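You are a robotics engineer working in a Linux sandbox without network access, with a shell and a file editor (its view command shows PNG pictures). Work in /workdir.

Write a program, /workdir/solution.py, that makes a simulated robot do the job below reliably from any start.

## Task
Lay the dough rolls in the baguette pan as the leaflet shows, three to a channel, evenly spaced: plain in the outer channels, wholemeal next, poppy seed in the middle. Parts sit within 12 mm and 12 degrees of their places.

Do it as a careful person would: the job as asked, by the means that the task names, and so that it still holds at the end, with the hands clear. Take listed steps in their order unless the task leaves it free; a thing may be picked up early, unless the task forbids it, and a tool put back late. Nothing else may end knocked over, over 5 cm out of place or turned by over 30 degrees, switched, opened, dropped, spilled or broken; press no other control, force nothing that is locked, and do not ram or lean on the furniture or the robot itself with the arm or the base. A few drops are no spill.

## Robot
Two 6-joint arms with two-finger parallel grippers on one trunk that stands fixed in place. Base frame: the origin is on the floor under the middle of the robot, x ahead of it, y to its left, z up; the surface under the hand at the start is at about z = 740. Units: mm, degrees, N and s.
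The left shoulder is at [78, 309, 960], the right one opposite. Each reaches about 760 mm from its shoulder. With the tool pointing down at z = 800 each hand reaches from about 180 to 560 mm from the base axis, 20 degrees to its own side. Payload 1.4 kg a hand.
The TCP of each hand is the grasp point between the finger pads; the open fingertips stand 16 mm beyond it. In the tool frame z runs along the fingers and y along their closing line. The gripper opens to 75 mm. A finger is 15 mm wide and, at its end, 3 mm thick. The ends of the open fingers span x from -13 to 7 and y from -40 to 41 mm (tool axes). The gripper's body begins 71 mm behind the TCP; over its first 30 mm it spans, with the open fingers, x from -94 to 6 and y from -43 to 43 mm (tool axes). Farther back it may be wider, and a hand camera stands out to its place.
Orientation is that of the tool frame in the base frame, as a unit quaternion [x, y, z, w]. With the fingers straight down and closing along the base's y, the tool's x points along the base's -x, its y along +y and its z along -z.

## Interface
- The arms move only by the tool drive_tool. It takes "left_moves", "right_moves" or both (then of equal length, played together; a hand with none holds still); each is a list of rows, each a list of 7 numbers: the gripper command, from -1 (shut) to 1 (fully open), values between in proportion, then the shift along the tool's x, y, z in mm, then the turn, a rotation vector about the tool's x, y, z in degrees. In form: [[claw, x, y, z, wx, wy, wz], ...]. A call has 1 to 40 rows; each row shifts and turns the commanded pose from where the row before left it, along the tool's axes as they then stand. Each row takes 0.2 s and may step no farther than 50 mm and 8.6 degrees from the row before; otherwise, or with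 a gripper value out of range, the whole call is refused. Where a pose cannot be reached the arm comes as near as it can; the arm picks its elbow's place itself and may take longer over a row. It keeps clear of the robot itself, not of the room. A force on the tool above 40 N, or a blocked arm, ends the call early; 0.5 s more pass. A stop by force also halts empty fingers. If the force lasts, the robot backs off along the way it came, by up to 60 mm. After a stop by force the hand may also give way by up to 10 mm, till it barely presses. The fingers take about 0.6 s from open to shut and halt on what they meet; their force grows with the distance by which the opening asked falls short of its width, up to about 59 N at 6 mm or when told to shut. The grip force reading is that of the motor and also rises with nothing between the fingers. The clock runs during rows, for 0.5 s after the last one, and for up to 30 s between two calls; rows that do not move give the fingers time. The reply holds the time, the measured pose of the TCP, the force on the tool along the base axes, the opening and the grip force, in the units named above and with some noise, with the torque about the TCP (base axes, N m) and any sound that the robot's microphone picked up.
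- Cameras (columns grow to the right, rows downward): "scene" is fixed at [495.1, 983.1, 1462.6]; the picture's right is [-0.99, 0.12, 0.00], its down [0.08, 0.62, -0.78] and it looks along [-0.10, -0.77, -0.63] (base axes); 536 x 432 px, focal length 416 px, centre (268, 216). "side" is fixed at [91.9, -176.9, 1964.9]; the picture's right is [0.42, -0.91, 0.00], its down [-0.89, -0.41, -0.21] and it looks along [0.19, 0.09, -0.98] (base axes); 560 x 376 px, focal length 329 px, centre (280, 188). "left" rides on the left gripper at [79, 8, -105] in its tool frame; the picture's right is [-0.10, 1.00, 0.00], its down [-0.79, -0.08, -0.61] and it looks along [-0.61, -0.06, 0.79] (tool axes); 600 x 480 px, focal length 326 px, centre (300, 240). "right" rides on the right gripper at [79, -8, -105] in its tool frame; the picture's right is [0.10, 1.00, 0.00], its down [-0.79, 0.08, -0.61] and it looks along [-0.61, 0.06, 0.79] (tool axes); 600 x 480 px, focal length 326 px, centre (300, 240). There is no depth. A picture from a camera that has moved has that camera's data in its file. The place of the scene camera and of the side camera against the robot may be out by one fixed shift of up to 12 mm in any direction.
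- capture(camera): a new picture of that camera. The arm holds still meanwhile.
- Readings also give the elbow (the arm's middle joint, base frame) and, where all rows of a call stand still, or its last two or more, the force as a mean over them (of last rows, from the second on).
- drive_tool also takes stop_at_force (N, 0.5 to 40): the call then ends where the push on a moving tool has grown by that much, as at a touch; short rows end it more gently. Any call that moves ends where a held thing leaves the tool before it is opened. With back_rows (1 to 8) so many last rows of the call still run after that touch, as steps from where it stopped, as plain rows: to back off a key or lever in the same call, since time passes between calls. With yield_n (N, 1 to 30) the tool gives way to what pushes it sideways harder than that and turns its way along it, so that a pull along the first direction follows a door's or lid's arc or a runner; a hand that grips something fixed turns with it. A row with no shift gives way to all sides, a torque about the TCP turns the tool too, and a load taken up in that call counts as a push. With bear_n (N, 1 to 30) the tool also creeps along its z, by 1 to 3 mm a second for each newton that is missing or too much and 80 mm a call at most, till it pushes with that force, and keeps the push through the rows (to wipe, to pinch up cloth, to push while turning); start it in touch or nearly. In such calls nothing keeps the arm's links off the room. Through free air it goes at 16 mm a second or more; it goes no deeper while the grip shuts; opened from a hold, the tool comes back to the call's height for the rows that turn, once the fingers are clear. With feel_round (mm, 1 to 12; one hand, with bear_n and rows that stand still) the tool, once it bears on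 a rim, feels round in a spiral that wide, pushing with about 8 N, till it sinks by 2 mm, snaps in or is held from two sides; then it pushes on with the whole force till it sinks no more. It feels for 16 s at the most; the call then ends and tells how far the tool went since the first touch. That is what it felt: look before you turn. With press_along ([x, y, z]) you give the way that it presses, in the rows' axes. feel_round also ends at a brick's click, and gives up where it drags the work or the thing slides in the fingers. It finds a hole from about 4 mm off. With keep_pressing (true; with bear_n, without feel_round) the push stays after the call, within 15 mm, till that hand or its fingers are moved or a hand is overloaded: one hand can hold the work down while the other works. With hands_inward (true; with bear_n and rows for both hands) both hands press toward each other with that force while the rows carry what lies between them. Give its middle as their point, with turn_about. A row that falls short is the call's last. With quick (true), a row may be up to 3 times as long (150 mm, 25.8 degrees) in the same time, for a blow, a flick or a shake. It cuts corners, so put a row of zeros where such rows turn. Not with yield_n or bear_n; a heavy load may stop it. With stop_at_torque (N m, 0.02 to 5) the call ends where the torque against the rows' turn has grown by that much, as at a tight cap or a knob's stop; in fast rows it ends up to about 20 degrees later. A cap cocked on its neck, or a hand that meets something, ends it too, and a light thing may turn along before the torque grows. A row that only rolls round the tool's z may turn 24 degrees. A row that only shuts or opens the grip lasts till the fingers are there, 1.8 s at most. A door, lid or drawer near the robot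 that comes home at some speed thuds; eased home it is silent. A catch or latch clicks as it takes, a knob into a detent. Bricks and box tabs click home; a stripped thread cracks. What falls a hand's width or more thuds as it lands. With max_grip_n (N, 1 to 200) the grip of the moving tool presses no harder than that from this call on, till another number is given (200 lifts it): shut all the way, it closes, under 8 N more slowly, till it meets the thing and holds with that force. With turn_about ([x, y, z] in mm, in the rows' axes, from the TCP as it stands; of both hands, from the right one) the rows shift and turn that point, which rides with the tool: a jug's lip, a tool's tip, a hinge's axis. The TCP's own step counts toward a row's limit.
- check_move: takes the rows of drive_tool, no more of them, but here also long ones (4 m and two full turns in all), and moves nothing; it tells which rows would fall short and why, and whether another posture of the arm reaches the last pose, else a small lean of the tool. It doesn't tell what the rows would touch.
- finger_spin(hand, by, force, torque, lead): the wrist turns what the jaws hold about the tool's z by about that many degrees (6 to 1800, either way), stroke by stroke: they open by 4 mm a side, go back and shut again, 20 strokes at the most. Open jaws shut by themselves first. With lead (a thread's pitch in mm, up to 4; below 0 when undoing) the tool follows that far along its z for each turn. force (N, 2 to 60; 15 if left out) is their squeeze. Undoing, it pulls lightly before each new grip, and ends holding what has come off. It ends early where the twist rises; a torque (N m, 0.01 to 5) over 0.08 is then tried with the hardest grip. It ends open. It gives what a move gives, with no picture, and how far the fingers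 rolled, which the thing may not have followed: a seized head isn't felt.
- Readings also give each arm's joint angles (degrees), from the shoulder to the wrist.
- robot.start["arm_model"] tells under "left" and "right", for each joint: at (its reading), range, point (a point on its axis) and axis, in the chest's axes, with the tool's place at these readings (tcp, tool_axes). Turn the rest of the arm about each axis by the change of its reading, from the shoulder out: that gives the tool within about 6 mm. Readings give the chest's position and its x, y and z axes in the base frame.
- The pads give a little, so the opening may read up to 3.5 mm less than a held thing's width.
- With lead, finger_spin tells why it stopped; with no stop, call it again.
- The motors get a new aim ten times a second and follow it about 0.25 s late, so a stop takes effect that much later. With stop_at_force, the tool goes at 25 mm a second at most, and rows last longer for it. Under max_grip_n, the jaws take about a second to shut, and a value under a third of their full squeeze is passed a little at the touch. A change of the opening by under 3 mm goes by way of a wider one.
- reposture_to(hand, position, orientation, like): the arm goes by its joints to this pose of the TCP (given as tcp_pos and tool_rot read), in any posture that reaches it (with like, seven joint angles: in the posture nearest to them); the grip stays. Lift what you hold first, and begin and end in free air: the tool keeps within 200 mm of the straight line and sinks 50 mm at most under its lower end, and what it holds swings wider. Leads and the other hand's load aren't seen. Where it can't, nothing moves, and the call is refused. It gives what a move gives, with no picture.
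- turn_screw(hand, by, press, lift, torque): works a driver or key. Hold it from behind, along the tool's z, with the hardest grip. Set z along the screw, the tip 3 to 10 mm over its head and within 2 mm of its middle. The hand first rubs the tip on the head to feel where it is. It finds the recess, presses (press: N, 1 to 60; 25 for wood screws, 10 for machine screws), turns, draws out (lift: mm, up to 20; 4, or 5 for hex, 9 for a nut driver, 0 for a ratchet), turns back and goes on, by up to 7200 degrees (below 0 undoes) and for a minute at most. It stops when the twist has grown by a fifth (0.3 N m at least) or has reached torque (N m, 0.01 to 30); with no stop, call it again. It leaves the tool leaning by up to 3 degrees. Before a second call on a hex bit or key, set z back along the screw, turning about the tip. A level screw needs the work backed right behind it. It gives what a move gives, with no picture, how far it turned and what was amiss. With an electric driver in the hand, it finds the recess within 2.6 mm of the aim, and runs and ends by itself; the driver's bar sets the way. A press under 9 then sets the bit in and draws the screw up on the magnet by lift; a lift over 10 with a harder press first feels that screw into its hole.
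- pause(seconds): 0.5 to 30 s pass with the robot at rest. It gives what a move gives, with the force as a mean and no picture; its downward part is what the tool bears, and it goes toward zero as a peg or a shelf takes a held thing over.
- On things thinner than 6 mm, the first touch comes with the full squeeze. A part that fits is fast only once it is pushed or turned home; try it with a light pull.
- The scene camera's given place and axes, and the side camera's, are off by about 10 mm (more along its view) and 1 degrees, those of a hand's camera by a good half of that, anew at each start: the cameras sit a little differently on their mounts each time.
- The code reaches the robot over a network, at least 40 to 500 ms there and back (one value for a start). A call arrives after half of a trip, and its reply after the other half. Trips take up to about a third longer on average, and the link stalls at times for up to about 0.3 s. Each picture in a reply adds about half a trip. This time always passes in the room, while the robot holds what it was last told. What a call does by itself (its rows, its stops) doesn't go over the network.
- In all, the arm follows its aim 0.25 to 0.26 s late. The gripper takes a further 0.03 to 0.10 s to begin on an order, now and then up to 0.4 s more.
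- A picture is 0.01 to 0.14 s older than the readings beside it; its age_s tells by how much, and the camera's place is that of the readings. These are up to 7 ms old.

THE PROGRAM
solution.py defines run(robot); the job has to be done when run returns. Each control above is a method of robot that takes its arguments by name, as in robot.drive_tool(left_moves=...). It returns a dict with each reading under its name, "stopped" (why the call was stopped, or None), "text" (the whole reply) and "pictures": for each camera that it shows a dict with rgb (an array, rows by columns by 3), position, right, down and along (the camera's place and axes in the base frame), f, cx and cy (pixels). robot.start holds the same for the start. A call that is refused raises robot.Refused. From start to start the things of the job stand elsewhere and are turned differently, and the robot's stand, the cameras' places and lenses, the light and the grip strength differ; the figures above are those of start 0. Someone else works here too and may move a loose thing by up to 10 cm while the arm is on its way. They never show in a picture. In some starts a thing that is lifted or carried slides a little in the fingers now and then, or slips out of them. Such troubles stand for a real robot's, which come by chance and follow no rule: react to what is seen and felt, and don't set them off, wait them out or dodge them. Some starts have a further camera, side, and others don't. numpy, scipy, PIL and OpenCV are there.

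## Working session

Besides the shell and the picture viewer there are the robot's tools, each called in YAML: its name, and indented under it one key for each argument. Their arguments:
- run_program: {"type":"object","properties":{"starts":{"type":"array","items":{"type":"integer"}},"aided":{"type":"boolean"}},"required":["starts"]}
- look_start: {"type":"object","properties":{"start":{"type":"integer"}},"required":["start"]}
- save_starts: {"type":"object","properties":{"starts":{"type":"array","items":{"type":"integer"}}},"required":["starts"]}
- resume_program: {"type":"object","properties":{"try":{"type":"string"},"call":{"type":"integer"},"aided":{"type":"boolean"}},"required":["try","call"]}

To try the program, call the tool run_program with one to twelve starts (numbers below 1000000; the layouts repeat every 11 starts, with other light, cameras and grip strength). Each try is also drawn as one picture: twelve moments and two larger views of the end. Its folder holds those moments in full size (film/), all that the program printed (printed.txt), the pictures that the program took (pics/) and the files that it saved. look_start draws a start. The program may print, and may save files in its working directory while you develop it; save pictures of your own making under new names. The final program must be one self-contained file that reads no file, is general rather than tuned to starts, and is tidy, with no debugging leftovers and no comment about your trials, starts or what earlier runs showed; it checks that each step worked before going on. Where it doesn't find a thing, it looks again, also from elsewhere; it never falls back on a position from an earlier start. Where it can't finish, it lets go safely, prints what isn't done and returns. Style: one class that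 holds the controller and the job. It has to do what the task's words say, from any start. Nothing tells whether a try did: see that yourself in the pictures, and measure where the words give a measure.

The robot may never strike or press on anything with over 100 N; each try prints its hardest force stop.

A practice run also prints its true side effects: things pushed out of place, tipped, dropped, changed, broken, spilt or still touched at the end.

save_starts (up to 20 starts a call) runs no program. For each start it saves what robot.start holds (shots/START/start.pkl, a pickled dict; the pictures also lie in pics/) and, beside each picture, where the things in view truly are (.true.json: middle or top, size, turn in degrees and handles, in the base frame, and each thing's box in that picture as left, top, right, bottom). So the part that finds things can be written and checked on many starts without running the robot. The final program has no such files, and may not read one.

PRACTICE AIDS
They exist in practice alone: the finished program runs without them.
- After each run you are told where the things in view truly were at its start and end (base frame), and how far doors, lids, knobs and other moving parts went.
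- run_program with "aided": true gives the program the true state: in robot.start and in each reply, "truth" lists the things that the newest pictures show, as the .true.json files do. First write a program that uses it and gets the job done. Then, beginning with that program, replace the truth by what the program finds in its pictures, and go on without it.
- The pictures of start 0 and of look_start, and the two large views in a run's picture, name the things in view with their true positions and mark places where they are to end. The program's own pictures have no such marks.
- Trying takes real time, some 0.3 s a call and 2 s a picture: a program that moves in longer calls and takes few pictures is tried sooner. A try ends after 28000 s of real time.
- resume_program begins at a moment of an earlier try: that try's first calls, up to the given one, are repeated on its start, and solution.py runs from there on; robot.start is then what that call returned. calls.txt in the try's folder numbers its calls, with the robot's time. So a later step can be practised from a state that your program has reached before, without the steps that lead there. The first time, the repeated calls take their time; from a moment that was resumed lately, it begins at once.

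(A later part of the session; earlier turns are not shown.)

```bash
cd /workdir && cat src/geo.py src/shapes.py src/c1.py
```

```text
from contextlib import suppress
from itertools import product
from types import SimpleNamespace

import cv2
import numpy as np
from scipy.optimize import linear_sum_assignment
from scipy.spatial.transform import Rotation

X, Y, Z, YAW, PITCH, TILT = range(6)
DEG = np.pi / 180

# The arms. Joints: swing, shoulder, elbow, wrist pitch, wrist yaw, tool roll.
SIDES = {"left": 1.0, "right": -1.0}
SHOULDER = np.array([60.0, 300.0, 960.0])
SHOULDER_OUT, UPPER_ARM, FOREARM, WRIST, TOOL = 20.0, 264.0, (-60.0, 0.0, 245.0), 74.0, (44.0, 0.0, 166.3)
JOINT_LOW = np.array([-140, -80, 21, -84, -80, -110]) * DEG
JOINT_HIGH = np.array([140, 112, 170, 84, 80, 110]) * DEG
ELBOW, STEADY_ELBOW = 2, 33 * DEG
JOINT_PLAY = np.array([0.25, 0.3, 1.0, 0.8, 0.6, 0.87]) * DEG
LOADED_PLAY = np.array([0, 1.7, 0, 0.25, 0, 0]) * DEG


def shift(x=0.0, y=0.0, z=0.0):
    """Pure translations as 4 x 4 poses; like all the geometry here it broadcasts over arrays."""
    x, y, z = np.broadcast_arrays(x, y, z)
    pose = np.zeros(x.shape + (4, 4)) + np.eye(4)
    pose[..., X, 3], pose[..., Y, 3], pose[..., Z, 3] = x, y, z
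    return pose


def spin(axis, angle):
    """Pure rotations about a coordinate axis."""
    pose = np.zeros(np.shape(angle) + (4, 4)) + np.eye(4)
    i, j = (axis + 1) % 3, (axis + 2) % 3
    pose[..., i, i] = pose[..., j, j] = np.cos(angle)
    pose[..., j, i], pose[..., i, j] = np.sin(angle), -np.sin(angle)
    return pose


def pose_from(values):
    """The pose for [x, y, z, yaw, pitch, roll]."""
    x, y, z, yaw, pitch, roll = np.moveaxis(np.asarray(values, float), -1, 0)
    return shift(x, y, z) @ spin(Z, yaw) @ spin(Y, pitch) @ spin(X, roll)


def values_of(pose):
    return np.r_[pose[:3, 3], Rotation.from_matrix(pose[:3, :3]).as_euler("ZYX")]


def carry(pose, points):
    return points @ np.swapaxes(pose[..., :3, :3], -1, -2) + pose[..., None, :3, 3]


def step_between(start, end):
    """Shift and rotation vector (degrees) from one pose to another, in the axes of the first."""
    step = np.linalg.inv(start) @ end
    return np.r_[step[:3, 3], Rotation.from_matrix(step[:3, :3]).as_rotvec(degrees=True)]


def blend(start, end, share):
    step = step_between(start, end) * share
    pose = shift(*step[:3])
    pose[:3, :3] = Rotation.from_rotvec(step[3:], degrees=True).as_matrix()
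    return start @ pose


def pointing_down(yaw=0.0, lean=0.0, pitch=0.0):
    """The tool turned by yaw from straight down, then leant about its x and pitched about its y."""
    return spin(Z, yaw) @ spin(Y, np.pi) @ spin(X, lean) @ spin(Y, pitch)


def forward(hand, joints):
    q = np.moveaxis(joints, -1, 0)
    return (shift(*SHOULDER * [1, SIDES[hand], 1]) @ spin(Z, q[0]) @ shift(SHOULDER_OUT) @ spin(Y, q[1])
            @ shift(z=UPPER_ARM) @ spin(Y, q[2]) @ shift(*FOREARM) @ spin(Y, q[3]) @ shift(z=WRIST)
            @ spin(X, q[4]) @ spin(Z, q[5]) @ shift(*TOOL))


def inverse(hand, pose):
    """The joints for tool poses, NaN where the arm is too short."""
    x, y, z = np.moveaxis((pose @ shift(*-np.array(TOOL)))[..., :3, 3] - SHOULDER * [1, SIDES[hand], 1], -1, 0)
    swing = np.arctan2(y, x)
    m = spin(Z, -swing) @ pose
    pitch = np.arctan2(m[..., 0, 2], m[..., 2, 2]) % (2 * np.pi)
    out, up = np.hypot(x, y) - SHOULDER_OUT - WRIST * np.sin(pitch), z - WRIST * np.cos(pitch)
    fore = np.linalg.norm(FOREARM)
    cosine = (out ** 2 + up ** 2 - UPPER_ARM ** 2 - fore ** 2) / (2 * UPPER_ARM * fore)
    bend = np.arccos(np.where(np.abs(cosine) < 1, cosine, np.nan))
    shoulder = np.arctan2(out, up) - np.arctan2(fore * np.sin(bend), UPPER_ARM + fore * cosine)
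    elbow = bend - np.arctan2(FOREARM[X], FOREARM[Z])
    return np.stack([swing, shoulder, elbow, pitch - shoulder - elbow, -np.arcsin(np.clip(m[..., 1, 2], -1, 1)),
                     np.arctan2(m[..., 1, 0], m[..., 1, 1])], -1)


def joint_margin(joints):
    """How far the joints are from their nearest limit; negative where they are beyond it or NaN."""
    return np.nan_to_num(np.minimum(joints - JOINT_LOW, JOINT_HIGH - joints).min(-1), nan=-1.0)


def read_joints(hand, reply):
    angles, mirror = reply[hand + "_joint angles"], -SIDES[hand]
    return np.array([mirror * angles[0], angles[1], angles[3], angles[4], mirror * (angles[5] - 90),
                     mirror * angles[6]]) * DEG


def read_pose(hand, reply):
    pose = shift(*reply[hand + "_tcp_pos"])
    pose[:3, :3] = Rotation.from_quat(reply[hand + "_tool_rot"]).as_matrix()
    return pose


def rows_along(hand, path, claw, stride=45.0):
    """Rows for drive_tool that follow a list of joint sets, straight in joint space."""
    rows = []
    for start, end in zip(path, path[1:]):
        count = 1
        while True:
            poses = forward(hand, np.linspace(start, end, count + 1))
            steps = np.array([step_between(a, b) for a, b in zip(poses, poses[1:])])
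            excess = max(np.linalg.norm(steps[:, :3], axis=1).max() / stride,
                         np.linalg.norm(steps[:, 3:], axis=1).max() / 8.4)
            if excess <= 1:
                break
            count = max(count + 1, int(count * excess))
        rows += [[claw, *step] for step in steps.tolist()]
    return rows


# ---- The things, each in its own frame. A roll's x is its axis; the pan's x runs across its channels.

TABLE = 740.0
KINDS = ("plain", "wholemeal", "poppy")
RECIPE = ("plain", "wholemeal", "poppy", "wholemeal", "plain")
PLACES_ALONG = (190.0, -190.0, 0.0)
ROLL_HALF, ROLL_WIDE, ROLL_HIGH, ROLL_FLAT = 80.0, 17.95, 16.7, 13.3
PAN_HALF, PAN_BAR, PAN_RAIL, PAN_FLOOR, CHANNEL, CHANNEL_RADIUS = (205.0, 301.0), 9.0, 32.0, 6.0, 78.0, 43.0
BOARD_HALF, BOARD_TOP, BOARD_BESIDE_PAN = (237.5, 94.0), 12.0, (55.0, 440.0)
LEAFLET_FOOT, LEAFLET_HALF, LEAFLET_SLOPE, LEAFLET_TOP = 220.0, 235.0, 1.5, 320.0
PLATFORM = np.array([[-120.0, -430.0, 782.0], [153.0, 430.0, 893.0]])
GUARD_MARGIN, FLANK_FOOT = 14.0, 4.6

# A finger, section by section: z in the tool frame, the two ends of its width along x, its thickness.
FINGER = np.array([[16, 3.5, -6.5, 1.2], [12, 7, -9, 2.2], [-2, 7, -21, 5], [-20, 6.5, -36, 10.2],
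                   [-52, 6, -80, 24], [-71, 2, -94, 26]])
FINGERTIP = FINGER[0, 0]


def grid(*axes):
    return np.stack(np.meshgrid(*axes, indexing="ij"), -1).reshape(-1, len(axes)).astype(float)


def span(half, count=13):
    return np.linspace(-half, half, count)


def girth(along):
    """A roll's thickness at a place along its axis, as a share of that at its middle."""
    return (1 - np.minimum(np.abs(along) / ROLL_HALF, 1) ** 2.6) ** 0.555


def roll_skin(along):
    """Rings of points round a roll: ellipses with a flat underside."""
    around, size = np.arange(48) * np.pi / 24, girth(along)[:, None]
    return np.stack(np.broadcast_arrays(along[:, None], ROLL_WIDE * size * np.cos(around),
                                        np.maximum(ROLL_HIGH * size * np.sin(around), -ROLL_FLAT)), -1)


def cross_sections(along, tilts):
    """Rings round a roll that lies at each of these tilts, as y and z; the soft dough flattens where it rests."""
    _, y, z = np.moveaxis(carry(spin(X, tilts)[:, None], roll_skin(along)), -1, 0)
    return np.stack([y, np.maximum(z, -ROLL_FLAT - 1.5 * np.sin(tilts)[:, None, None] ** 2)], -1)


def pan_height(across):
    off_middle = (across + CHANNEL / 2) % CHANNEL - CHANNEL / 2
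    sheet = PAN_FLOOR + CHANNEL_RADIUS - np.sqrt(CHANNEL_RADIUS ** 2 - off_middle ** 2)
    return np.where(np.abs(across) > 2.5 * CHANNEL, PAN_RAIL, sheet)


def pan_guard(across):
    """How high fingers have to stay over the pan: its flanks stop them sooner than the bare curve would."""
    off_middle = np.abs((across + CHANNEL / 2) % CHANNEL - CHANNEL / 2)
    return np.maximum(pan_height(across), np.minimum(off_middle - FLANK_FOOT, PAN_RAIL - 1))


def over_pan(points):
    return np.all(np.abs(points[..., :2]) < PAN_HALF, axis=-1)


def behind_pan(points, eye):
    """Which points the pan hides from an eye, all in the pan's frame."""
    rays = points[:, None] + (eye - points)[:, None] * np.geomspace(0.02, 0.95, 90)[:, None]
    return (over_pan(rays) & (rays[..., Z] < pan_height(rays[..., X]) + 1.5)).any(1)


def behind_leaflet(leaflet, points, eyes):
    """For each eye, which points the leaning sheet of the leaflet hides from it."""
    points, eyes = carry(np.linalg.inv(leaflet), points), carry(np.linalg.inv(leaflet), eyes[..., None, :])
    behind, before = points @ [LEAFLET_SLOPE, 0, -1], eyes @ [-LEAFLET_SLOPE, 0, 1]
    share = behind / np.maximum(behind + before, 1e-6)
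    y, z = (points[:, axis] + share * (eyes[..., axis] - points[:, axis]) for axis in (Y, Z))
    return (behind > 0) & (before > 0) & (np.abs(y) < LEAFLET_HALF - 12) & (z < LEAFLET_TOP)


def pieces_of(kind):
    """Convex pieces, as clouds of points, that make up a thing's outline."""
    if kind in KINDS:
        return [roll_skin(ROLL_HALF * np.cos(np.linspace(0, np.pi, 41))).reshape(-1, 3)]
    if kind == "board":
        return [grid(span(BOARD_HALF[X]), span(BOARD_HALF[Y]), [0, BOARD_TOP])]
    width, length = PAN_HALF
    pieces = [grid(span(width), span(length), [0, PAN_BAR])]
    pieces += [grid([side * 2.5 * CHANNEL, side * width], span(length), [0, PAN_RAIL]) for side in (1, -1)]
    for ridge in np.arange(-1.5, 2) * CHANNEL:
        for flanks in ([-9, -1, 1, 9], [-23, -9, 9, 23]):
            corners = grid(ridge + np.array(flanks), span(length - 6))
            pieces.append(np.c_[corners, pan_height(corners[:, X])])
    return pieces


def finger_pieces(gap):
    pieces = []
    for side in (1, -1):
        rings = [np.array([[front, gap / 2, z], [front, gap / 2 + thick, z], [back, gap / 2, z],
                           [back, gap / 2 + min(thick, 2 + thick / 2), z]]) * [1, side, 1]
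                 for z, front, back, thick in FINGER]
        pieces += [np.r_[a, b] for a, b in zip(rings, rings[1:])]
    return pieces


def gripper_body(gap):
    return grid(np.linspace(-94, 6, 6), span(max(46, gap / 2 + 27), 7), [-101, -57])


def spreads(mm, degrees):
    return np.r_[np.broadcast_to(mm, 3), np.broadcast_to(degrees, 3) * DEG]


def joint_loads(joints):
    """The pull of gravity on each joint, about 1 with the arm stretched out level."""
    _, shoulder, elbow, wrist, yaw, roll = np.moveaxis(joints, -1, 0)
    hand = np.sin(shoulder + elbow + wrist) * np.cos(yaw)
    fore = 0.7 * np.sin(shoulder + elbow - 0.24) + 0.3 * hand
    return np.stack([0 * yaw, 0.5 * np.sin(shoulder) + 0.5 * fore, fore, hand, np.sin(yaw), 0 * roll], -1)


def joint_play(joints):
    """How far friction holds each joint behind its aim."""
    return JOINT_PLAY + LOADED_PLAY * np.abs(joint_loads(joints))


def joint_errors(joints, errors):
    return errors[..., OFFSET, :] + errors[..., FLEX, :] * joint_loads(joints) + errors[..., DRIFT, :]


def foot_error(hand, errors):
    shoulder = SHOULDER * [1, SIDES[hand], 1]
    return shift(*shoulder) @ pose_from(errors[..., FOOT, :]) @ shift(*-shoulder)


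def true_tool(hand, joints, errors):
    return foot_error(hand, errors) @ forward(hand, joints + joint_errors(joints, errors))


# An arm's errors: its joints' offsets, their flex under load, what changes with posture, how the whole arm
# stands, and how the camera sits on its mount.
OFFSET, FLEX, DRIFT, FOOT, MOUNT = range(5)
ARM_MEANS = np.array([[0] * 6, [0, 0.65, 0.6, 0.85, -0.7, 0], [0] * 6, [0, 0, 0, 0, -0.8, 0], [0] * 6]) * DEG
ARM_SPREADS = np.array([np.array([0.8, 1.6, 1.2, 2.1, 2.1, 2.4]) * DEG, np.array([0.01, 0.9, 0.7, 0.5, 0.3, 0.01]) * DEG,
                        np.array([0.22, 0.2, 0.28, 0.3, 0.24, 0.28]) * DEG, spreads([11, 3, 2], [0.2, 0.9, 0.25]),
                        spreads(5.0, 0.5)])
# A perturbation of each of them in turn, after a first row of none.
NUDGES = np.eye(ARM_SPREADS.size + 1)[:, 1:].reshape(-1, *ARM_SPREADS.shape) * 1e-4
MOST_TRIES, MOST_LOOKS, MOST_SEARCHES, MOST_STEPS = 9, 5, 40, 200
EDGE_NOISE = {"pan": 2.0, "board": 2.5, "fingers": 4.0, "poppy": 1.8, "plain": 1.2, "wholemeal": 1.2}


class Baker:
    """Both arms' controller, and the job of filling the pan."""

    def __init__(self, robot):
        self.robot = robot
        self.reply = robot.start
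        self.rng = np.random.default_rng(0)
        self.mean, self.cov, self.free_blocks = np.zeros((0, 6)), np.zeros((0, 0)), []
        self.pan, self.leaflet, self.boards, self.rolls = None, None, [], []
        self.lost, self.unseen, self.last_view = [], np.ones(len(SPOTS)), None
        self.arms = {}
        for hand in SIDES:
            joints = read_joints(hand, robot.start)
            self.arms[hand] = SimpleNamespace(
                aim=joints, gap=75.0, held=None, seen_at=joints,
                mount=np.linalg.inv(read_pose(hand, robot.start)) @ view_of(robot.start["pictures"][hand]).eye,
                blocks=list(map(self.new_block, ARM_MEANS, ARM_SPREADS)))
            self.arms[hand].fingers = SimpleNamespace(kind="fingers", block=self.arms[hand].blocks[MOUNT])
            self.trust_readings(hand)
            self.arms[hand].open_view = self.view_from(hand, robot.start["pictures"][hand])

    # ---- What is known: one joint Gaussian over the arms' errors and the poses of all things, six numbers a block.

    def new_block(self, values, spread):
        if not self.free_blocks:
            self.free_blocks.append(len(self.mean))
            self.mean, self.cov = np.pad(self.mean, ((0, 1), (0, 0))), np.pad(self.cov, (0, 6))
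        block = self.free_blocks.pop()
        self.set_block(block, values, spread)
        return block

    def set_block(self, block, values, spread):
        index = np.arange(6) + 6 * block
        self.mean[block] = values
        self.cov[index], self.cov[:, index] = 0, 0
        self.cov[index, index] = np.asarray(spread) ** 2

    def new_thing(self, kind, values, spread, **more):
        return SimpleNamespace(kind=kind, pieces=pieces_of(kind), block=self.new_block(values, spread), **more)

    def forget(self, thing):
        self.rolls = without(self.rolls, [thing])
        self.free_blocks.append(thing.block)

    def spread_of(self, thing):
        return np.sqrt(np.diag(self.cov)).reshape(-1, 6)[thing.block]

    def pose_of(self, thing):
        return pose_from(self.mean[thing.block])

    def level_pose(self, roll):
        return pose_from(self.mean[roll.block] * [1, 1, 1, 1, 1, 0])

    def observe(self, rows, values, spread):
        """Takes in that these linear functions of the state have about these values."""
        gain = self.cov @ rows.T @ np.linalg.inv(rows @ self.cov @ rows.T + np.diag(np.square(spread)))
        self.mean = self.mean + (gain @ (values - rows @ self.mean.ravel())).reshape(-1, 6)
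        self.cov = self.cov - gain @ rows @ self.cov

    def entries(self, block, entries=range(6)):
        return np.eye(self.mean.size)[6 * block + np.array(entries)]

    def trust_readings(self, hand):
        """Takes in that the tool's position reads right on average over the table."""
        blocks = self.arms[hand].blocks
        joints = inverse(hand, station(hand, *grid([-35, 0, 35], [250, 450]).T, 850, 0, 0))
        misses = (true_tool(hand, joints, self.mean[blocks] + NUDGES[:, None]) - forward(hand, joints))[..., :3, 3].mean(1)
        rows = (misses[1:] - misses[0]).T / 1e-4 @ np.concatenate([self.entries(block) for block in blocks])
        self.observe(rows, rows @ self.mean.ravel() - misses[0], [1.5] * 3)

    def tool(self, hand, joints=None):
        """Where the tool truly is, now or at other readings of the joints."""
        joints = read_joints(hand, self.reply) if joints is None else joints
        return true_tool(hand, joints, self.mean[self.arms[hand].blocks])

    def joints_for(self, hand, pose):
        """What the joints have to read for the tool to be truly at a pose."""
        errors = self.mean[self.arms[hand].blocks]
        joints = inverse(hand, np.linalg.inv(foot_error(hand, errors)) @ pose)
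        return joints - joint_errors(joints - joint_errors(joints, errors), errors)

    def drift(self, hand, joints):
        """Forgets the part of the joints' errors that changes from posture to posture."""
        arm = self.arms[hand]
        moved = np.abs(joints - arm.seen_at)
        keep = np.exp(-moved / (20 * DEG) - moved.max() / (90 * DEG) - 0.03)
        index = np.arange(6) + 6 * arm.blocks[DRIFT]
        self.mean[arm.blocks[DRIFT]] *= keep
        self.cov[index] *= keep[:, None]
        self.cov[:, index] *= keep
        self.cov[index, index] += ARM_SPREADS[DRIFT] ** 2 * (1 - keep ** 2)
        arm.seen_at = joints

    def heights(self, rolls=()):
        """The height map of the table with the pan, the leaflet behind it, the boards and these rolls."""
        heights, pan = np.full(MAP_SHAPE, TABLE, np.float32), self.pose_of(self.pan)
        stamp(heights, pan, PAN_HALF, lambda x, y: pan_guard(x))
        stamp(heights, self.leaflet @ shift(150), (150, LEAFLET_HALF),
              lambda x, y: np.minimum((x + 150) * LEAFLET_SLOPE, LEAFLET_TOP))
        for board in self.boards:
            stamp(heights, self.pose_of(board), BOARD_HALF, lambda x, y: BOARD_TOP)
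        for roll in rolls:
            stamp(heights, self.level_pose(roll), (ROLL_HALF, ROLL_WIDE), roll_top)
        return heights
```

```bash
cd /workdir && cat src/c2.py src/c4.py
```

```text
    # ---- Measuring outlines in a hand camera's picture.

    def view_from(self, hand, picture):
        arm, view = self.arms[hand], view_of(picture)
        view.hand, view.joints, view.gap = hand, read_joints(hand, self.reply), self.reply[hand + "_finger_gap"]
        view.blocks, view.measured = list(arm.blocks), []
        view.fingers, view.finger_pieces = arm.fingers, finger_pieces(view.gap)
        view.hand_mask = np.zeros(view.rgb.shape[:2], np.uint8)
        cover(view, np.linalg.inv(arm.mount), [gripper_body(view.gap), *view.finger_pieces], view.hand_mask)
        grey = np.median(view.rgb[view.hand_mask > 0], axis=0) + 15
        view.rgb, view.grey = view.rgb * np.clip(grey.mean() / grey, 0.88, 1.12).astype(np.float32), grey.mean()
        view.hand_mask = cv2.dilate(view.hand_mask, np.ones((15, 15)))
        view.free = cv2.distanceTransform(np.pad(1 - view.hand_mask, 1), cv2.DIST_L2, 3)[1:-1, 1:-1]
        self.last_view = view
        return view

    def things(self):
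        return [thing for thing in (self.pan, *self.boards, *self.rolls) if thing]

    def lying(self, but=None):
        return without(self.rolls, [but] + [arm.held for arm in self.arms.values()])

    def sight(self, view, wanted):
        """For the things wanted, the visible stretches of their outlines and how they move with the estimate."""
        arm = self.arms[view.hand]
        errors = self.mean[view.blocks] + NUDGES
        from_tool = np.linalg.inv(arm.mount @ pose_from(errors[:, MOUNT]))
        from_room = from_tool @ np.linalg.inv(true_tool(view.hand, view.joints, errors))
        view.eye = np.linalg.inv(from_room[0])
        hidden = np.zeros(view.rgb.shape[:2], np.uint8)
        cover(view, from_tool[0], [gripper_body(view.gap)], hidden)
        layers = {"fingers": 0, "platform": 2e3, "pan": 3e3, "board": 4e3}
        platform = SimpleNamespace(kind="platform", block=0)

        def distance(thing):
            middle = self.mean[thing.block, :3]
            return layers.get(thing.kind, 1 if thing is arm.held else
                              np.linalg.norm(middle - view.eye[:3, 3]) - 3 * np.clip(middle[Z] - TABLE - 27, 0, 25))

        things = sorted([view.fingers, platform, *without(self.things(), wanted), *without(wanted, [view.fingers])],
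                        key=distance)
        sights, last = [], max(map(distance, wanted))
        for thing in things:
            if distance(thing) > last or thing.kind in KINDS and distance(thing) > 650:
                continue
            if thing is platform:
                cover(view, from_room[0], [grid(PLATFORM[:, X], span(PLATFORM[1, Y]), PLATFORM[:, Z])], hidden)
                continue
            columns, poses = np.add.outer(6 * np.array(view.blocks), np.arange(6)).ravel(), from_tool
            pieces = view.finger_pieces if thing is view.fingers else thing.pieces
            if thing is not view.fingers:
                own = pose_from(self.mean[thing.block] + NUDGES[:7, 0])
                frames = from_tool if thing is arm.held else from_room
                poses = np.r_[frames @ own[0], frames[0] @ own[1:]]
                columns = np.r_[columns, 6 * thing.block + np.arange(6)]
            if without([thing], wanted):
                cover(view, poses[0], pieces, hidden)
                continue
            points, pixels, normals, free = outline(view, poses[0], pieces, hidden, 2.0 + (thing.kind in layers))
            free &= np.linalg.norm(carry(poses[0], points), axis=1) < (700 if thing.kind in layers else 560)
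            if thing.kind in KINDS and thing is not arm.held and self.pan:
                to_pan = np.linalg.inv(self.pose_of(self.pan))
                free &= ~behind_pan(carry(to_pan @ own[0], points), (to_pan @ view.eye)[:3, 3])
                free &= ~behind_leaflet(self.leaflet, carry(own[0], points), view.eye[:3, 3])
            if free.sum() < 4:
                continue
            across = (project(view, carry(poses, points[free])) * normals[free, 2]).sum(-1)
            effects = np.zeros((free.sum(), self.mean.size))
            effects[:, columns] = (across[1:] - across[0]).T / 1e-4
            sights.append(SimpleNamespace(thing=thing, points=points[free], pixels=pixels[free], normals=normals[free],
                                          effects=effects, share=free.mean(), range=np.linalg.norm(poses[0, :3, 3])))
        return sights

    def align(self, view, things, searches=()):
        """Updates the estimate by the outlines of things, after a wide search for each group in `searches`."""
        prior, root = self.mean.copy(), np.linalg.cholesky(self.cov)
        error, known = np.zeros(len(root)), np.eye(len(root))
        for group in searches:
            sights = self.sight(view, group) if group else []
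            if not sights:
                continue
            doubt = np.linalg.inv(np.linalg.cholesky(known)).T
            effects = np.concatenate([s.effects for s in sights]) @ root
            reach = int(np.clip(3.5 * np.sqrt(((effects @ doubt) ** 2).sum(1).mean()), 6, 70))
            scores = np.concatenate([edge_scores(view, s.thing.kind, s.pixels, s.normals, reach) for s in sights])
            error += doubt @ likeliest_shift(scores, effects @ doubt, self.rng)
            known += effects.T @ effects / len(effects) / 2.0 ** 2
            self.mean = prior + (root @ error).reshape(-1, 6)
        for spread in (4.0, 2.5, 2.0, 1.5) if searches else (2.5, 2.0, 1.5):
            sights = self.sight(view, things) if things else []
            if not sights:
                self.mean = prior
                return []
            for s in sights:
                scores = edge_scores(view, s.thing.kind, s.pixels, s.normals, int(2 * spread) + 4)
                s.misses, s.strengths = nearest_edges(scores, spread)
            effects = np.concatenate([s.effects for s in sights]) @ root
            misses = np.concatenate([s.misses for s in sights])
            trust = np.concatenate([np.clip(s.strengths - 0.3, 0, 1) / EDGE_NOISE[s.thing.kind] ** 2 for s in sights])
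            aims, left = misses + effects @ error, misses
            for _ in range(3):
                weights = trust / (1 + (left / (spread / 2)) ** 2) ** 2
                known = np.eye(len(root)) + effects.T @ (effects * weights[:, None])
                error = np.linalg.solve(known, effects.T @ (weights * aims))
                left = aims - effects @ error
            self.mean = prior + (root @ error).reshape(-1, 6)
        self.cov = root @ np.linalg.solve(known, root.T)
        self.cov = (self.cov + self.cov.T) / 2
        for s, part in zip(sights, np.split(left, np.cumsum([len(s.misses) for s in sights]))):
            s.misses = part
            s.found = (np.abs(part) < max(1.5, 300 / s.range)) & (s.strengths > 0.45)
        return sights

    def measure(self, view):
        """Aligns all that a view has not been used for yet, and checks that the rolls are where they were."""
        things = without([view.fingers, *self.things()], view.measured)
        alone = [thing for thing in things if thing is view.fingers or thing is self.arms[view.hand].held]
        searches = [] if view.measured else [[thing] for thing in alone] + [without(things, alone)]
        sights = self.align(view, things, searches)
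        view.measured += things
        for sight in sights:
            if not without([sight.thing], self.lying()) and len(sight.found) >= 18 and sight.range < 450:
                self.review(view, sight)
        return sights

    def fit_roll(self, view, roll, may_turn=True):
        """Fits a roll to a view; if its outline is only partly found, also as slim as it looks lying on its side."""
        start, fits = (self.mean, self.cov), []
        _, y, z, _ = np.linalg.inv(self.level_pose(roll)) @ view.eye[:, 3]
        for tilt, handicap in ((self.mean[roll.block, TILT], 0), (np.arctan2(-y, z) + np.pi / 2, 0.08)):
            self.mean, self.cov = (values.copy() for values in start)
            self.mean[roll.block, TILT] = tilt
            self.shift_onto_edges([view], roll, spreads([5, 5, 2.5], [4, 3.5, 0]), 20)
            sight = next(iter(self.align(view, [roll])), None)
            fits.append((sight.found.mean() - handicap if sight else 0, sight, self.mean, self.cov))
            if not (may_turn and 0.4 < fits[-1][0] < 0.85):
                break
        _, sight, self.mean, self.cov = max(fits, key=lambda fit: fit[0])
        return sight

    def review(self, view, sight):
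        """Fits a roll anew if its outline was not found; doubts it if that fails, and drops it in a good view.

        Outlines show less well in the pan, so a roll that was laid there is given up less soon."""
        roll, found = sight.thing, sight.found.mean()
        upright = roll.belief is not None and self.ready(roll)
        laid = upright and self.in_pan(roll)
        if found < 0.75:
            mean, cov = self.mean.copy(), self.cov.copy()
            self.loosen(roll, spreads([8, 8, 3], [5, 4, 0]))
            anew = self.fit_roll(view, roll, may_turn=not laid)
            if anew and anew.share > 0.55 and anew.found.mean() > max(0.8, found + 0.2):
                found = anew.found.mean()
                if roll.belief is not None and abs(self.mean[roll.block, TILT] - mean[roll.block, TILT]) > DEG:
                    roll.belief = np.maximum(roll.belief, roll.belief.max() - 3)
            else:
                self.mean, self.cov = mean, cov
        absent = found < 0.3 or kind_seen(view, self.pose_of(roll), KIND_MARGIN) not in (None, roll.kind)
        roll.doubted = absent or found < (0.4 if roll.kind == "poppy" else 0.55)
        good_view = sight.share > 0.75 and sight.range < 330
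        roll.strikes = (roll.strikes + good_view) * roll.doubted
        if good_view and roll.strikes >= (3 if laid and not absent else 1):
            self.lose(roll, self.mean[roll.block, :3].copy(), upright)

    def lose(self, roll, point, upright):
        """Drops a roll that is not where it was thought to be, to be looked for round a point."""
        roll.last_at, roll.was_upright = point, upright
        self.forget(roll)
        if self.pan and roll.belief is not None:
            self.lost.append(roll)
            self.suspect(point)

    def suspect(self, point):
        """Notes that a missing roll may well lie near a point."""
        distances = np.linalg.norm((self.spots() - point)[:, :2], axis=1)
        self.unseen = np.maximum(self.unseen, 0.1) + 5 * np.exp(-0.5 * (distances / 90) ** 2)

    def recognise(self, roll):
        """Takes a newly found roll for the nearest one of its kind that was lost."""
        def distance(old):
            return np.linalg.norm(old.last_at - self.mean[roll.block, :3]) if old.kind == roll.kind else np.inf

        old = min(self.lost, key=distance, default=None)
        if old and distance(old) < 140:
            self.lost = without(self.lost, [old])
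            roll.tries, roll.looks, roll.was_upright = old.tries, old.looks * (distance(old) < 25), old.was_upright
            roll.restings = old.restings

    def discover(self, view):
        """Adds the rolls that a view shows and that are not known yet."""
        def apart(poses, roll):
            return poses[shared_length(poses, self.pose_of(roll)) < (0.4 if self.lost else 0.05)]

        guesses, heights = roll_guesses(view)[:5000], self.pan and self.heights(self.lying() if self.lost else ())
        for roll in self.lying():
            guesses = apart(guesses, roll)
        for _ in range(12):
            if not len(guesses):
                break
            guess, kind = guesses[0], kind_seen(view, guesses[0])
            guesses = guesses[np.abs(guesses - guess)[:, :2].dot([60, 0, 0, 1]).max(1) > 9]
            if kind is None:
                continue
            values = values_of(guess)
            if self.pan:
                z, values[PITCH], _ = resting(heights, *values[[X, Y, YAW]])
                ray = view.eye[:3, 3] - values[:3]
                values[:3] += ray * (z - values[Z]) / ray[Z]
            roll = self.new_thing(kind, values, spreads([50, 50, 6], [20, 5, 0.01]),
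                                  tries=0, restings=0, looks=0, strikes=0, belief=None, doubted=False, was_upright=False)
            state = self.mean.copy(), self.cov.copy()
            sight = self.fit_roll(view, roll)
            if sight and whole_outline(sight) and kind_seen(view, self.pose_of(roll)) == kind and all(
                    roll_gap(self.pose_of(roll), self.pose_of(other)) > -9 for other in self.lying()):
                roll.doubted = sight.found.mean() < 0.85 or not kind_seen(view, self.pose_of(roll), KIND_MARGIN)
                self.recognise(roll)
                self.rolls.append(roll)
                view.measured.append(roll)
                guesses = apart(guesses, roll)
            else:
                self.mean, self.cov = state
                self.forget(roll)

    def in_pan(self, roll):
        return over_pan((np.linalg.inv(self.pose_of(self.pan)) @ self.pose_of(roll))[:3, 3])

    def rest_of(self, roll):
        return resting(self.heights(self.lying(but=roll)), *self.mean[roll.block, [X, Y, YAW]])

    def judge_tilts(self, view, undisturbed=False):
        """Lets new rolls rest on what is under them, and weighs how each roll in a view is turned about its axis."""
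        for roll in self.lying():
            if roll.belief is None:
                z, pitch, even = self.rest_of(roll)
                laid = even and (roll.was_upright or undisturbed and z > TABLE + ROLL_FLAT + 3)
                roll.belief = tilt_prior(0, DEG, 0.03 if laid else 0.75 if even else 0.9)
                self.observe(self.entries(roll.block, [Z, PITCH]), [z + (not laid), pitch],
                             [0.6, 0.6 * DEG] if laid else [3, 4 * DEG])
        on_flat = [roll for roll in self.lying() if not self.in_pan(roll)]
        for s in self.sight(view, on_flat) if on_flat else []:
            if s.share > 0.5 and s.range < 400 and not s.thing.doubted:
                s.thing.belief = s.thing.belief + tilt_evidence(view, s, self.mean[s.thing.block, YAW:])
                self.mean[s.thing.block, TILT] = TILTS[s.thing.belief.argmax()]

    def shift_onto_edges(self, views, thing, spread, reach):
        """Moves one thing, by about this spread, to where its outline best fits these views.

        Returns how distinct the edges there are that fix its distance from the robot."""
        sights = [(view, s) for view in views for s in self.sight(view, [thing])]
        if not sights:
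            return 0.0
        scores = np.concatenate([edge_scores(view, thing.kind, s.pixels, s.normals, reach) for view, s in sights])
        effects = np.concatenate([s.effects[:, 6 * thing.block:][:, :6] for _, s in sights])
        step = spread * likeliest_shift(scores, effects * spread, self.rng)
        self.mean[thing.block] += step
        nearness = np.exp(-0.5 * ((np.arange(-reach, reach + 1) - (effects @ step)[:, None]) / 3) ** 2)
        telling = effects[:, X] ** 2 / ((effects[:, :2] ** 2).sum(1) + 1e-9) + 1e-6
        return np.average((scores * nearness).max(1), weights=telling)

    def find_outline(self, views, kind, start):
        """Finds the pan or a board near a pose, trying several distances from the robot."""
        thing, fits = self.new_thing(kind, values_of(start), spreads([50, 50, 0.1], [10, 0.01, 0.01])), []
        self.shift_onto_edges(views, thing, spreads([25, 25, 0], [3, 0, 0]), 70)
        rough = self.mean[thing.block].copy()
        for x in start[X, 3] - 10 + span(42, 7):
            self.mean[thing.block] = np.r_[x, rough[1:]]
            self.shift_onto_edges(views, thing, spreads([6, 6, 0], [0.8, 0, 0]), 18)
            fit = self.shift_onto_edges(views, thing, spreads([2.5, 2.5, 0], [0.3, 0, 0]), 10)
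            fits.append((fit, self.mean[thing.block].copy()))
        self.mean[thing.block] = max(fits, key=lambda option: option[0])[1]
        return thing

    def map_table(self, views):
        """Builds the picture of the table anew from views of both hands; False if they do not agree on the pan."""
        for thing in self.things():
            self.forget(thing)
        self.pan, self.boards = None, []
        for view in views:
            view.blocks[DRIFT] = self.new_block(np.zeros(6), ARM_SPREADS[DRIFT])
        pans = [self.map_side([view for view in views if view.hand == hand]) for hand in SIDES]
        agreed = all(pans) and np.abs(step_between(*map(self.pose_of, pans))).max() < 45
        if agreed:
            left, right = (self.entries(pan.block, [X, Y, YAW]) for pan in pans)
            self.observe(left - right, 0, [0.3, 0.3, 0.03 * DEG])
            self.leaflet = self.pose_of(self.pan) @ shift(LEAFLET_FOOT)
            self.forget(pans[0])
            for roll in self.rolls:
                roll.doubted |= self.in_pan(roll)
            for view in views:
                self.judge_tilts(view, undisturbed=True)
        else:
            self.pan = None
        self.free_blocks += [view.blocks[DRIFT] for view in views]
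        return agreed

    def map_side(self, views):
        """Finds the rolls, the board and the pan in one hand's views; returns the pan, or None."""
        self.pan = None
        self.find_mount(views)
        for view in views:
            self.measure(view)
            self.discover(view)
        place = find_pan(views)
        if place is not None:
            self.pan = self.find_outline(views, "pan", place)
            beside = shift(*np.array(BOARD_BESIDE_PAN) * [1, SIDES[views[0].hand]])
            self.boards.append(self.find_outline(views, "board", self.pose_of(self.pan) @ beside))
            self.leaflet = self.pose_of(self.pan) @ shift(LEAFLET_FOOT)
            for view in views:
                self.measure(view)
            self.start_over(views, [self.pan, self.boards[-1]])
        return self.pan

    def find_mount(self, views):
        """Finds how a hand's camera sits on its mount, from where the fingers show in all its views."""
        fingers = views[0].fingers
        self.mean[fingers.block] = 0
        for scale, reach in ((1.0, 40), (0.4, 14), (0.15, 6)):
            self.shift_onto_edges(views, fingers, ARM_SPREADS[MOUNT] * scale, reach)
        self.set_block(fingers.block, self.mean[fingers.block], spreads(1.3, 0.5))

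    def start_over(self, views, things):
        """Aligns one hand's views once more, so that a wrong first match in one of them does not stay."""
        for view in views:
            view.measured = []
            for part in (OFFSET, FLEX, DRIFT, FOOT):
                self.set_block(view.blocks[part], self.mean[view.blocks[part]] * (part != DRIFT), ARM_SPREADS[part])
        self.trust_readings(views[0].hand)
        for thing in things:
            self.set_block(thing.block, self.mean[thing.block], spreads([12, 12, 0.1], [2, 0.01, 0.01]))
        for roll in self.rolls:
            if self.nearer_hand(self.pose_of(roll)) == views[0].hand:
                x, y, _, yaw, _, _ = self.mean[roll.block]
                z, pitch, _ = resting(self.heights(), x, y, yaw)
                self.set_block(roll.block, [x, y, z, yaw, pitch, 0], spreads([10, 10, 3], [3, 4, 0.01]))
        for view in views:
            self.measure(view)

    # ---- Looking.

    def snap(self, hand):
        return self.view_from(hand, self.robot.capture(camera=hand)["pictures"][hand])

    def survey(self):
        """Looks over the table with both hands and maps it; once more, from farther round, if that fails."""
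        for turn in (0, -18, 18):
            views = []
            for hand in SIDES:
                for swing, *rest, gap in STATIONS:
                    self.arms[hand].gap = gap
                    self.travel(hand, inverse(hand, station(hand, swing + turn, *rest)))
                    views.append(self.snap(hand))
            if self.map_table(views):
                self.unseen = np.where(np.abs(SPOTS[:, Y]) > PAN_HALF[Y] - 40, 1.0, 0.2)
                for view in views:
                    self.tick_off(view)
                return True
        return False

    def look(self, hand, search=False):
        """Takes a picture and brings everything in line with it; rolls that have moved are looked for anew."""
        view, known = self.snap(hand), len(self.rolls)
        self.drift(hand, view.joints)
        view.sights = self.measure(view)
        if search or len(self.rolls) < known or not self.all_known():
            self.discover(view)
            self.tick_off(view)
        self.judge_tilts(view)
        return view

    def spots(self):
        return carry(self.pose_of(self.pan), SPOTS)

    def sight_quality(self, view, eyes, points, radius, steep=(0.4, 0.85)):
        """How good a sight, from 0 to 1, a camera like this view's has from these poses of a ball round each point."""
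        seen = carry(np.linalg.inv(eyes), points)
        ranges, above = np.linalg.norm(seen, axis=-1), eyes[..., None, Z, 3] - points[:, Z]
        clear = (sample(view.free, project(view, seen)) * ranges / view.focal > radius) & (seen[..., Z] > 60)
        clear &= ~behind_leaflet(self.leaflet, points, eyes[..., :3, 3])
        return clear * ramp(ranges, 500, 300) * ramp(above / ranges, *steep)

    def tick_off(self, view):
        self.unseen *= 1 - 0.85 * self.sight_quality(view, view.eye, self.spots(), 70)

    def look_from_best(self, merit_of, hands=SIDES, search=False):
        """Looks from the posture whose camera pose has the highest merit; False if none has any."""
        heights, options = cv2.dilate(self.heights(self.lying()), np.ones((15, 15))), []
        for hand in hands:
            arm, now = self.arms[hand], read_joints(hand, self.reply)
            joints = postures(self.rng)
            merits = merit_of(arm.open_view, self.tool(hand, joints) @ arm.mount)
            merits = merits / (1 + 0.1 * np.abs(joints - now).max(1))
            order = np.argsort(-merits)[:300]
            order = order[self.room(hand, joints[order], gripper_points(75), heights) > 22]
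            options += [(merits[i], hand, joints[i]) for i in order[:1] if merits[i] > 0]
        if options:
            _, hand, joints = max(options, key=lambda option: option[0])
            self.arms[hand].gap = 75.0
            self.travel(hand, joints)
            self.look(hand, search)
        return bool(options)

    def all_known(self):
        return all(sum(roll.kind == kind for roll in self.rolls) >= len(PLACES_ALONG) * RECIPE.count(kind)
                   for kind in KINDS)

    def seek_rolls(self):
        """Looks where a roll is likeliest to have been overlooked."""
        weights = np.sqrt(self.unseen)
        drawn = self.rng.choice(len(SPOTS), 220, p=weights / weights.sum())
        points, weights = self.spots()[drawn], weights[drawn]
        self.look_from_best(lambda view, eyes: self.sight_quality(view, eyes, points, 70) @ weights, search=True)

    def study(self, roll):
        """Looks closely at a roll: from above if it is in doubt, else from where its likely tilts differ most."""
        pose, telling = self.level_pose(roll), telling_sides(roll.belief)
        spine = carry(pose, grid(span(72, 5), [0], [0]))

        def merit_of(view, eyes):
            x, y, z = carry(np.linalg.inv(pose), eyes[:, :3, 3]).T
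            nearness = 1 / np.maximum(x ** 2 + y ** 2 + z ** 2, 170 ** 2)
            if roll.doubted:
                return self.sight_quality(view, eyes, spine, 22).min(-1) * z * nearness
            seen = self.sight_quality(view, eyes, spine, 22, steep=(0.25, 0.3)).min(-1) > 0.5
            return seen * np.interp(np.arctan2(-y, z), TILTS, telling) * np.hypot(y, z) * nearness

        roll.looks += 1
        self.look_from_best(merit_of, [self.nearer_hand(pose)])

    def nearer_hand(self, *poses):
        return "left" if sum(pose[Y, 3] for pose in poses) > 0 else "right"
```

```bash
cd /workdir && cat x14.py; ls runs | tail -12; python3 x14.py 030 2>&1 | head -80
```

```text
import pickle,glob,sys,numpy as np
np.set_printoptions(precision=1,suppress=True,linewidth=200)
O=[o for a in sys.argv[1:] for f in sorted(glob.glob(f'runs/{a}*/exp.pkl')) for o in pickle.load(open(f,'rb'))]
for n in sorted({o['n'] for o in O}):
    A=[o for o in O if o['n']==n]; G=[o for o in A if 'opened' in o and 'end' in o]
    print(n,len(A),'done',len(G),'end',sorted(o['end'] for o in G),'mean %.1f'%np.mean([o['end'] for o in G]))
    for tag in ('down','pressed','opened'):
        print('   ',tag,' '.join(f"{k} {np.mean([o[tag][k] for o in G]):.1f}±{np.std([o[tag][k] for o in G]):.1f}" for k in ('T','x','z','tx','tz','gap')))
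    for o in G:
        if o['end']>=9: print('      ',o['place'],'s%.0f'%o['s'],'lean%.0f pitch%.0f'%(o['down']['lean'],o['down']['pitch']),' | '.join('T%d x%.0f z%.0f tx%.1f tz%.1f g%.1f'%tuple(o[t][k] for k in ('T','x','z','tx','tz','gap')) for t in ('down','pressed','opened')),'end',o['end'])
028_start16
029_start23
029_start24
029_start26
029_start28
029_start29
029_start32
030_start0
030_start2
030_start4
030_start5
030_start8
V1 14 done 14 end [2, 2, 3, 3, 3, 3, 4, 4, 5, 6, 6, 7, 8, 9] mean 4.6
    down T 2.0±1.4 x -0.1±0.8 z 1.4±1.5 tx -0.3±2.0 tz 773.5±1.1 gap 32.9±0.7
    pressed T 2.0±1.4 x -0.1±0.8 z 1.4±1.5 tx -0.3±2.0 tz 773.5±1.1 gap 32.9±0.7
    opened T 4.1±2.2 x -0.1±1.1 z 0.1±0.3 tx 0.1±1.3 tz 774.0±0.8 gap 37.7±0.7
       13 s0 lean12 pitch1 T4 x1 z1 tx4.6 tz773.3 g34.0 | T4 x1 z1 tx4.6 tz773.3 g34.0 | T6 x1 z0 tx2.8 tz773.4 g39.0 end 9
V2 14 done 14 end [2, 2, 2, 2, 2, 3, 3, 4, 4, 5, 5, 5, 5, 16] mean 4.3
    down T 2.9±3.8 x 0.0±0.9 z 0.8±0.9 tx -0.2±1.7 tz 775.2±1.4 gap 32.3±0.8
    pressed T 3.3±3.7 x -0.4±1.1 z 0.2±0.4 tx -0.4±1.8 tz 774.4±1.4 gap 32.3±0.8
    opened T 4.3±3.5 x -0.4±1.0 z 0.0±0.0 tx -0.2±1.6 tz 774.1±1.4 gap 37.2±0.8
       6 s2 lean-0 pitch9 T16 x0 z0 tx1.0 tz775.7 g31.3 | T16 x0 z0 tx0.9 tz775.7 g31.3 | T16 x0 z0 tx1.4 tz776.1 g36.3 end 16
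V3 14 done 12 end [2, 2, 2, 3, 3, 3, 5, 5, 5, 6, 7, 8] mean 4.2
    down T 1.6±1.0 x -0.2±0.9 z 0.8±0.6 tx 0.1±1.2 tz 774.5±1.9 gap 32.3±0.5
    pressed T 2.0±1.0 x -0.3±0.7 z 0.3±0.5 tx 0.2±1.2 tz 773.8±1.5 gap 32.3±0.5
    opened T 3.9±1.8 x -0.4±1.0 z 0.1±0.3 tx 0.8±0.9 tz 774.2±2.7 gap 37.2±0.6
V4 14 done 13 end [2, 2, 2, 2, 3, 3, 3, 3, 4, 4, 4, 4, 5] mean 3.2
    down T 1.9±1.1 x -0.4±0.9 z 0.8±0.4 tx 0.6±1.1 tz 775.6±1.4 gap 32.4±0.9
    pressed T 2.7±1.4 x -0.4±0.9 z 0.0±0.0 tx 0.8±1.4 tz 775.0±1.5 gap 32.4±0.9
    opened T 3.2±0.9 x -0.3±1.1 z 0.0±0.0 tx 0.8±0.9 tz 774.1±1.6 gap 37.4±0.8
```

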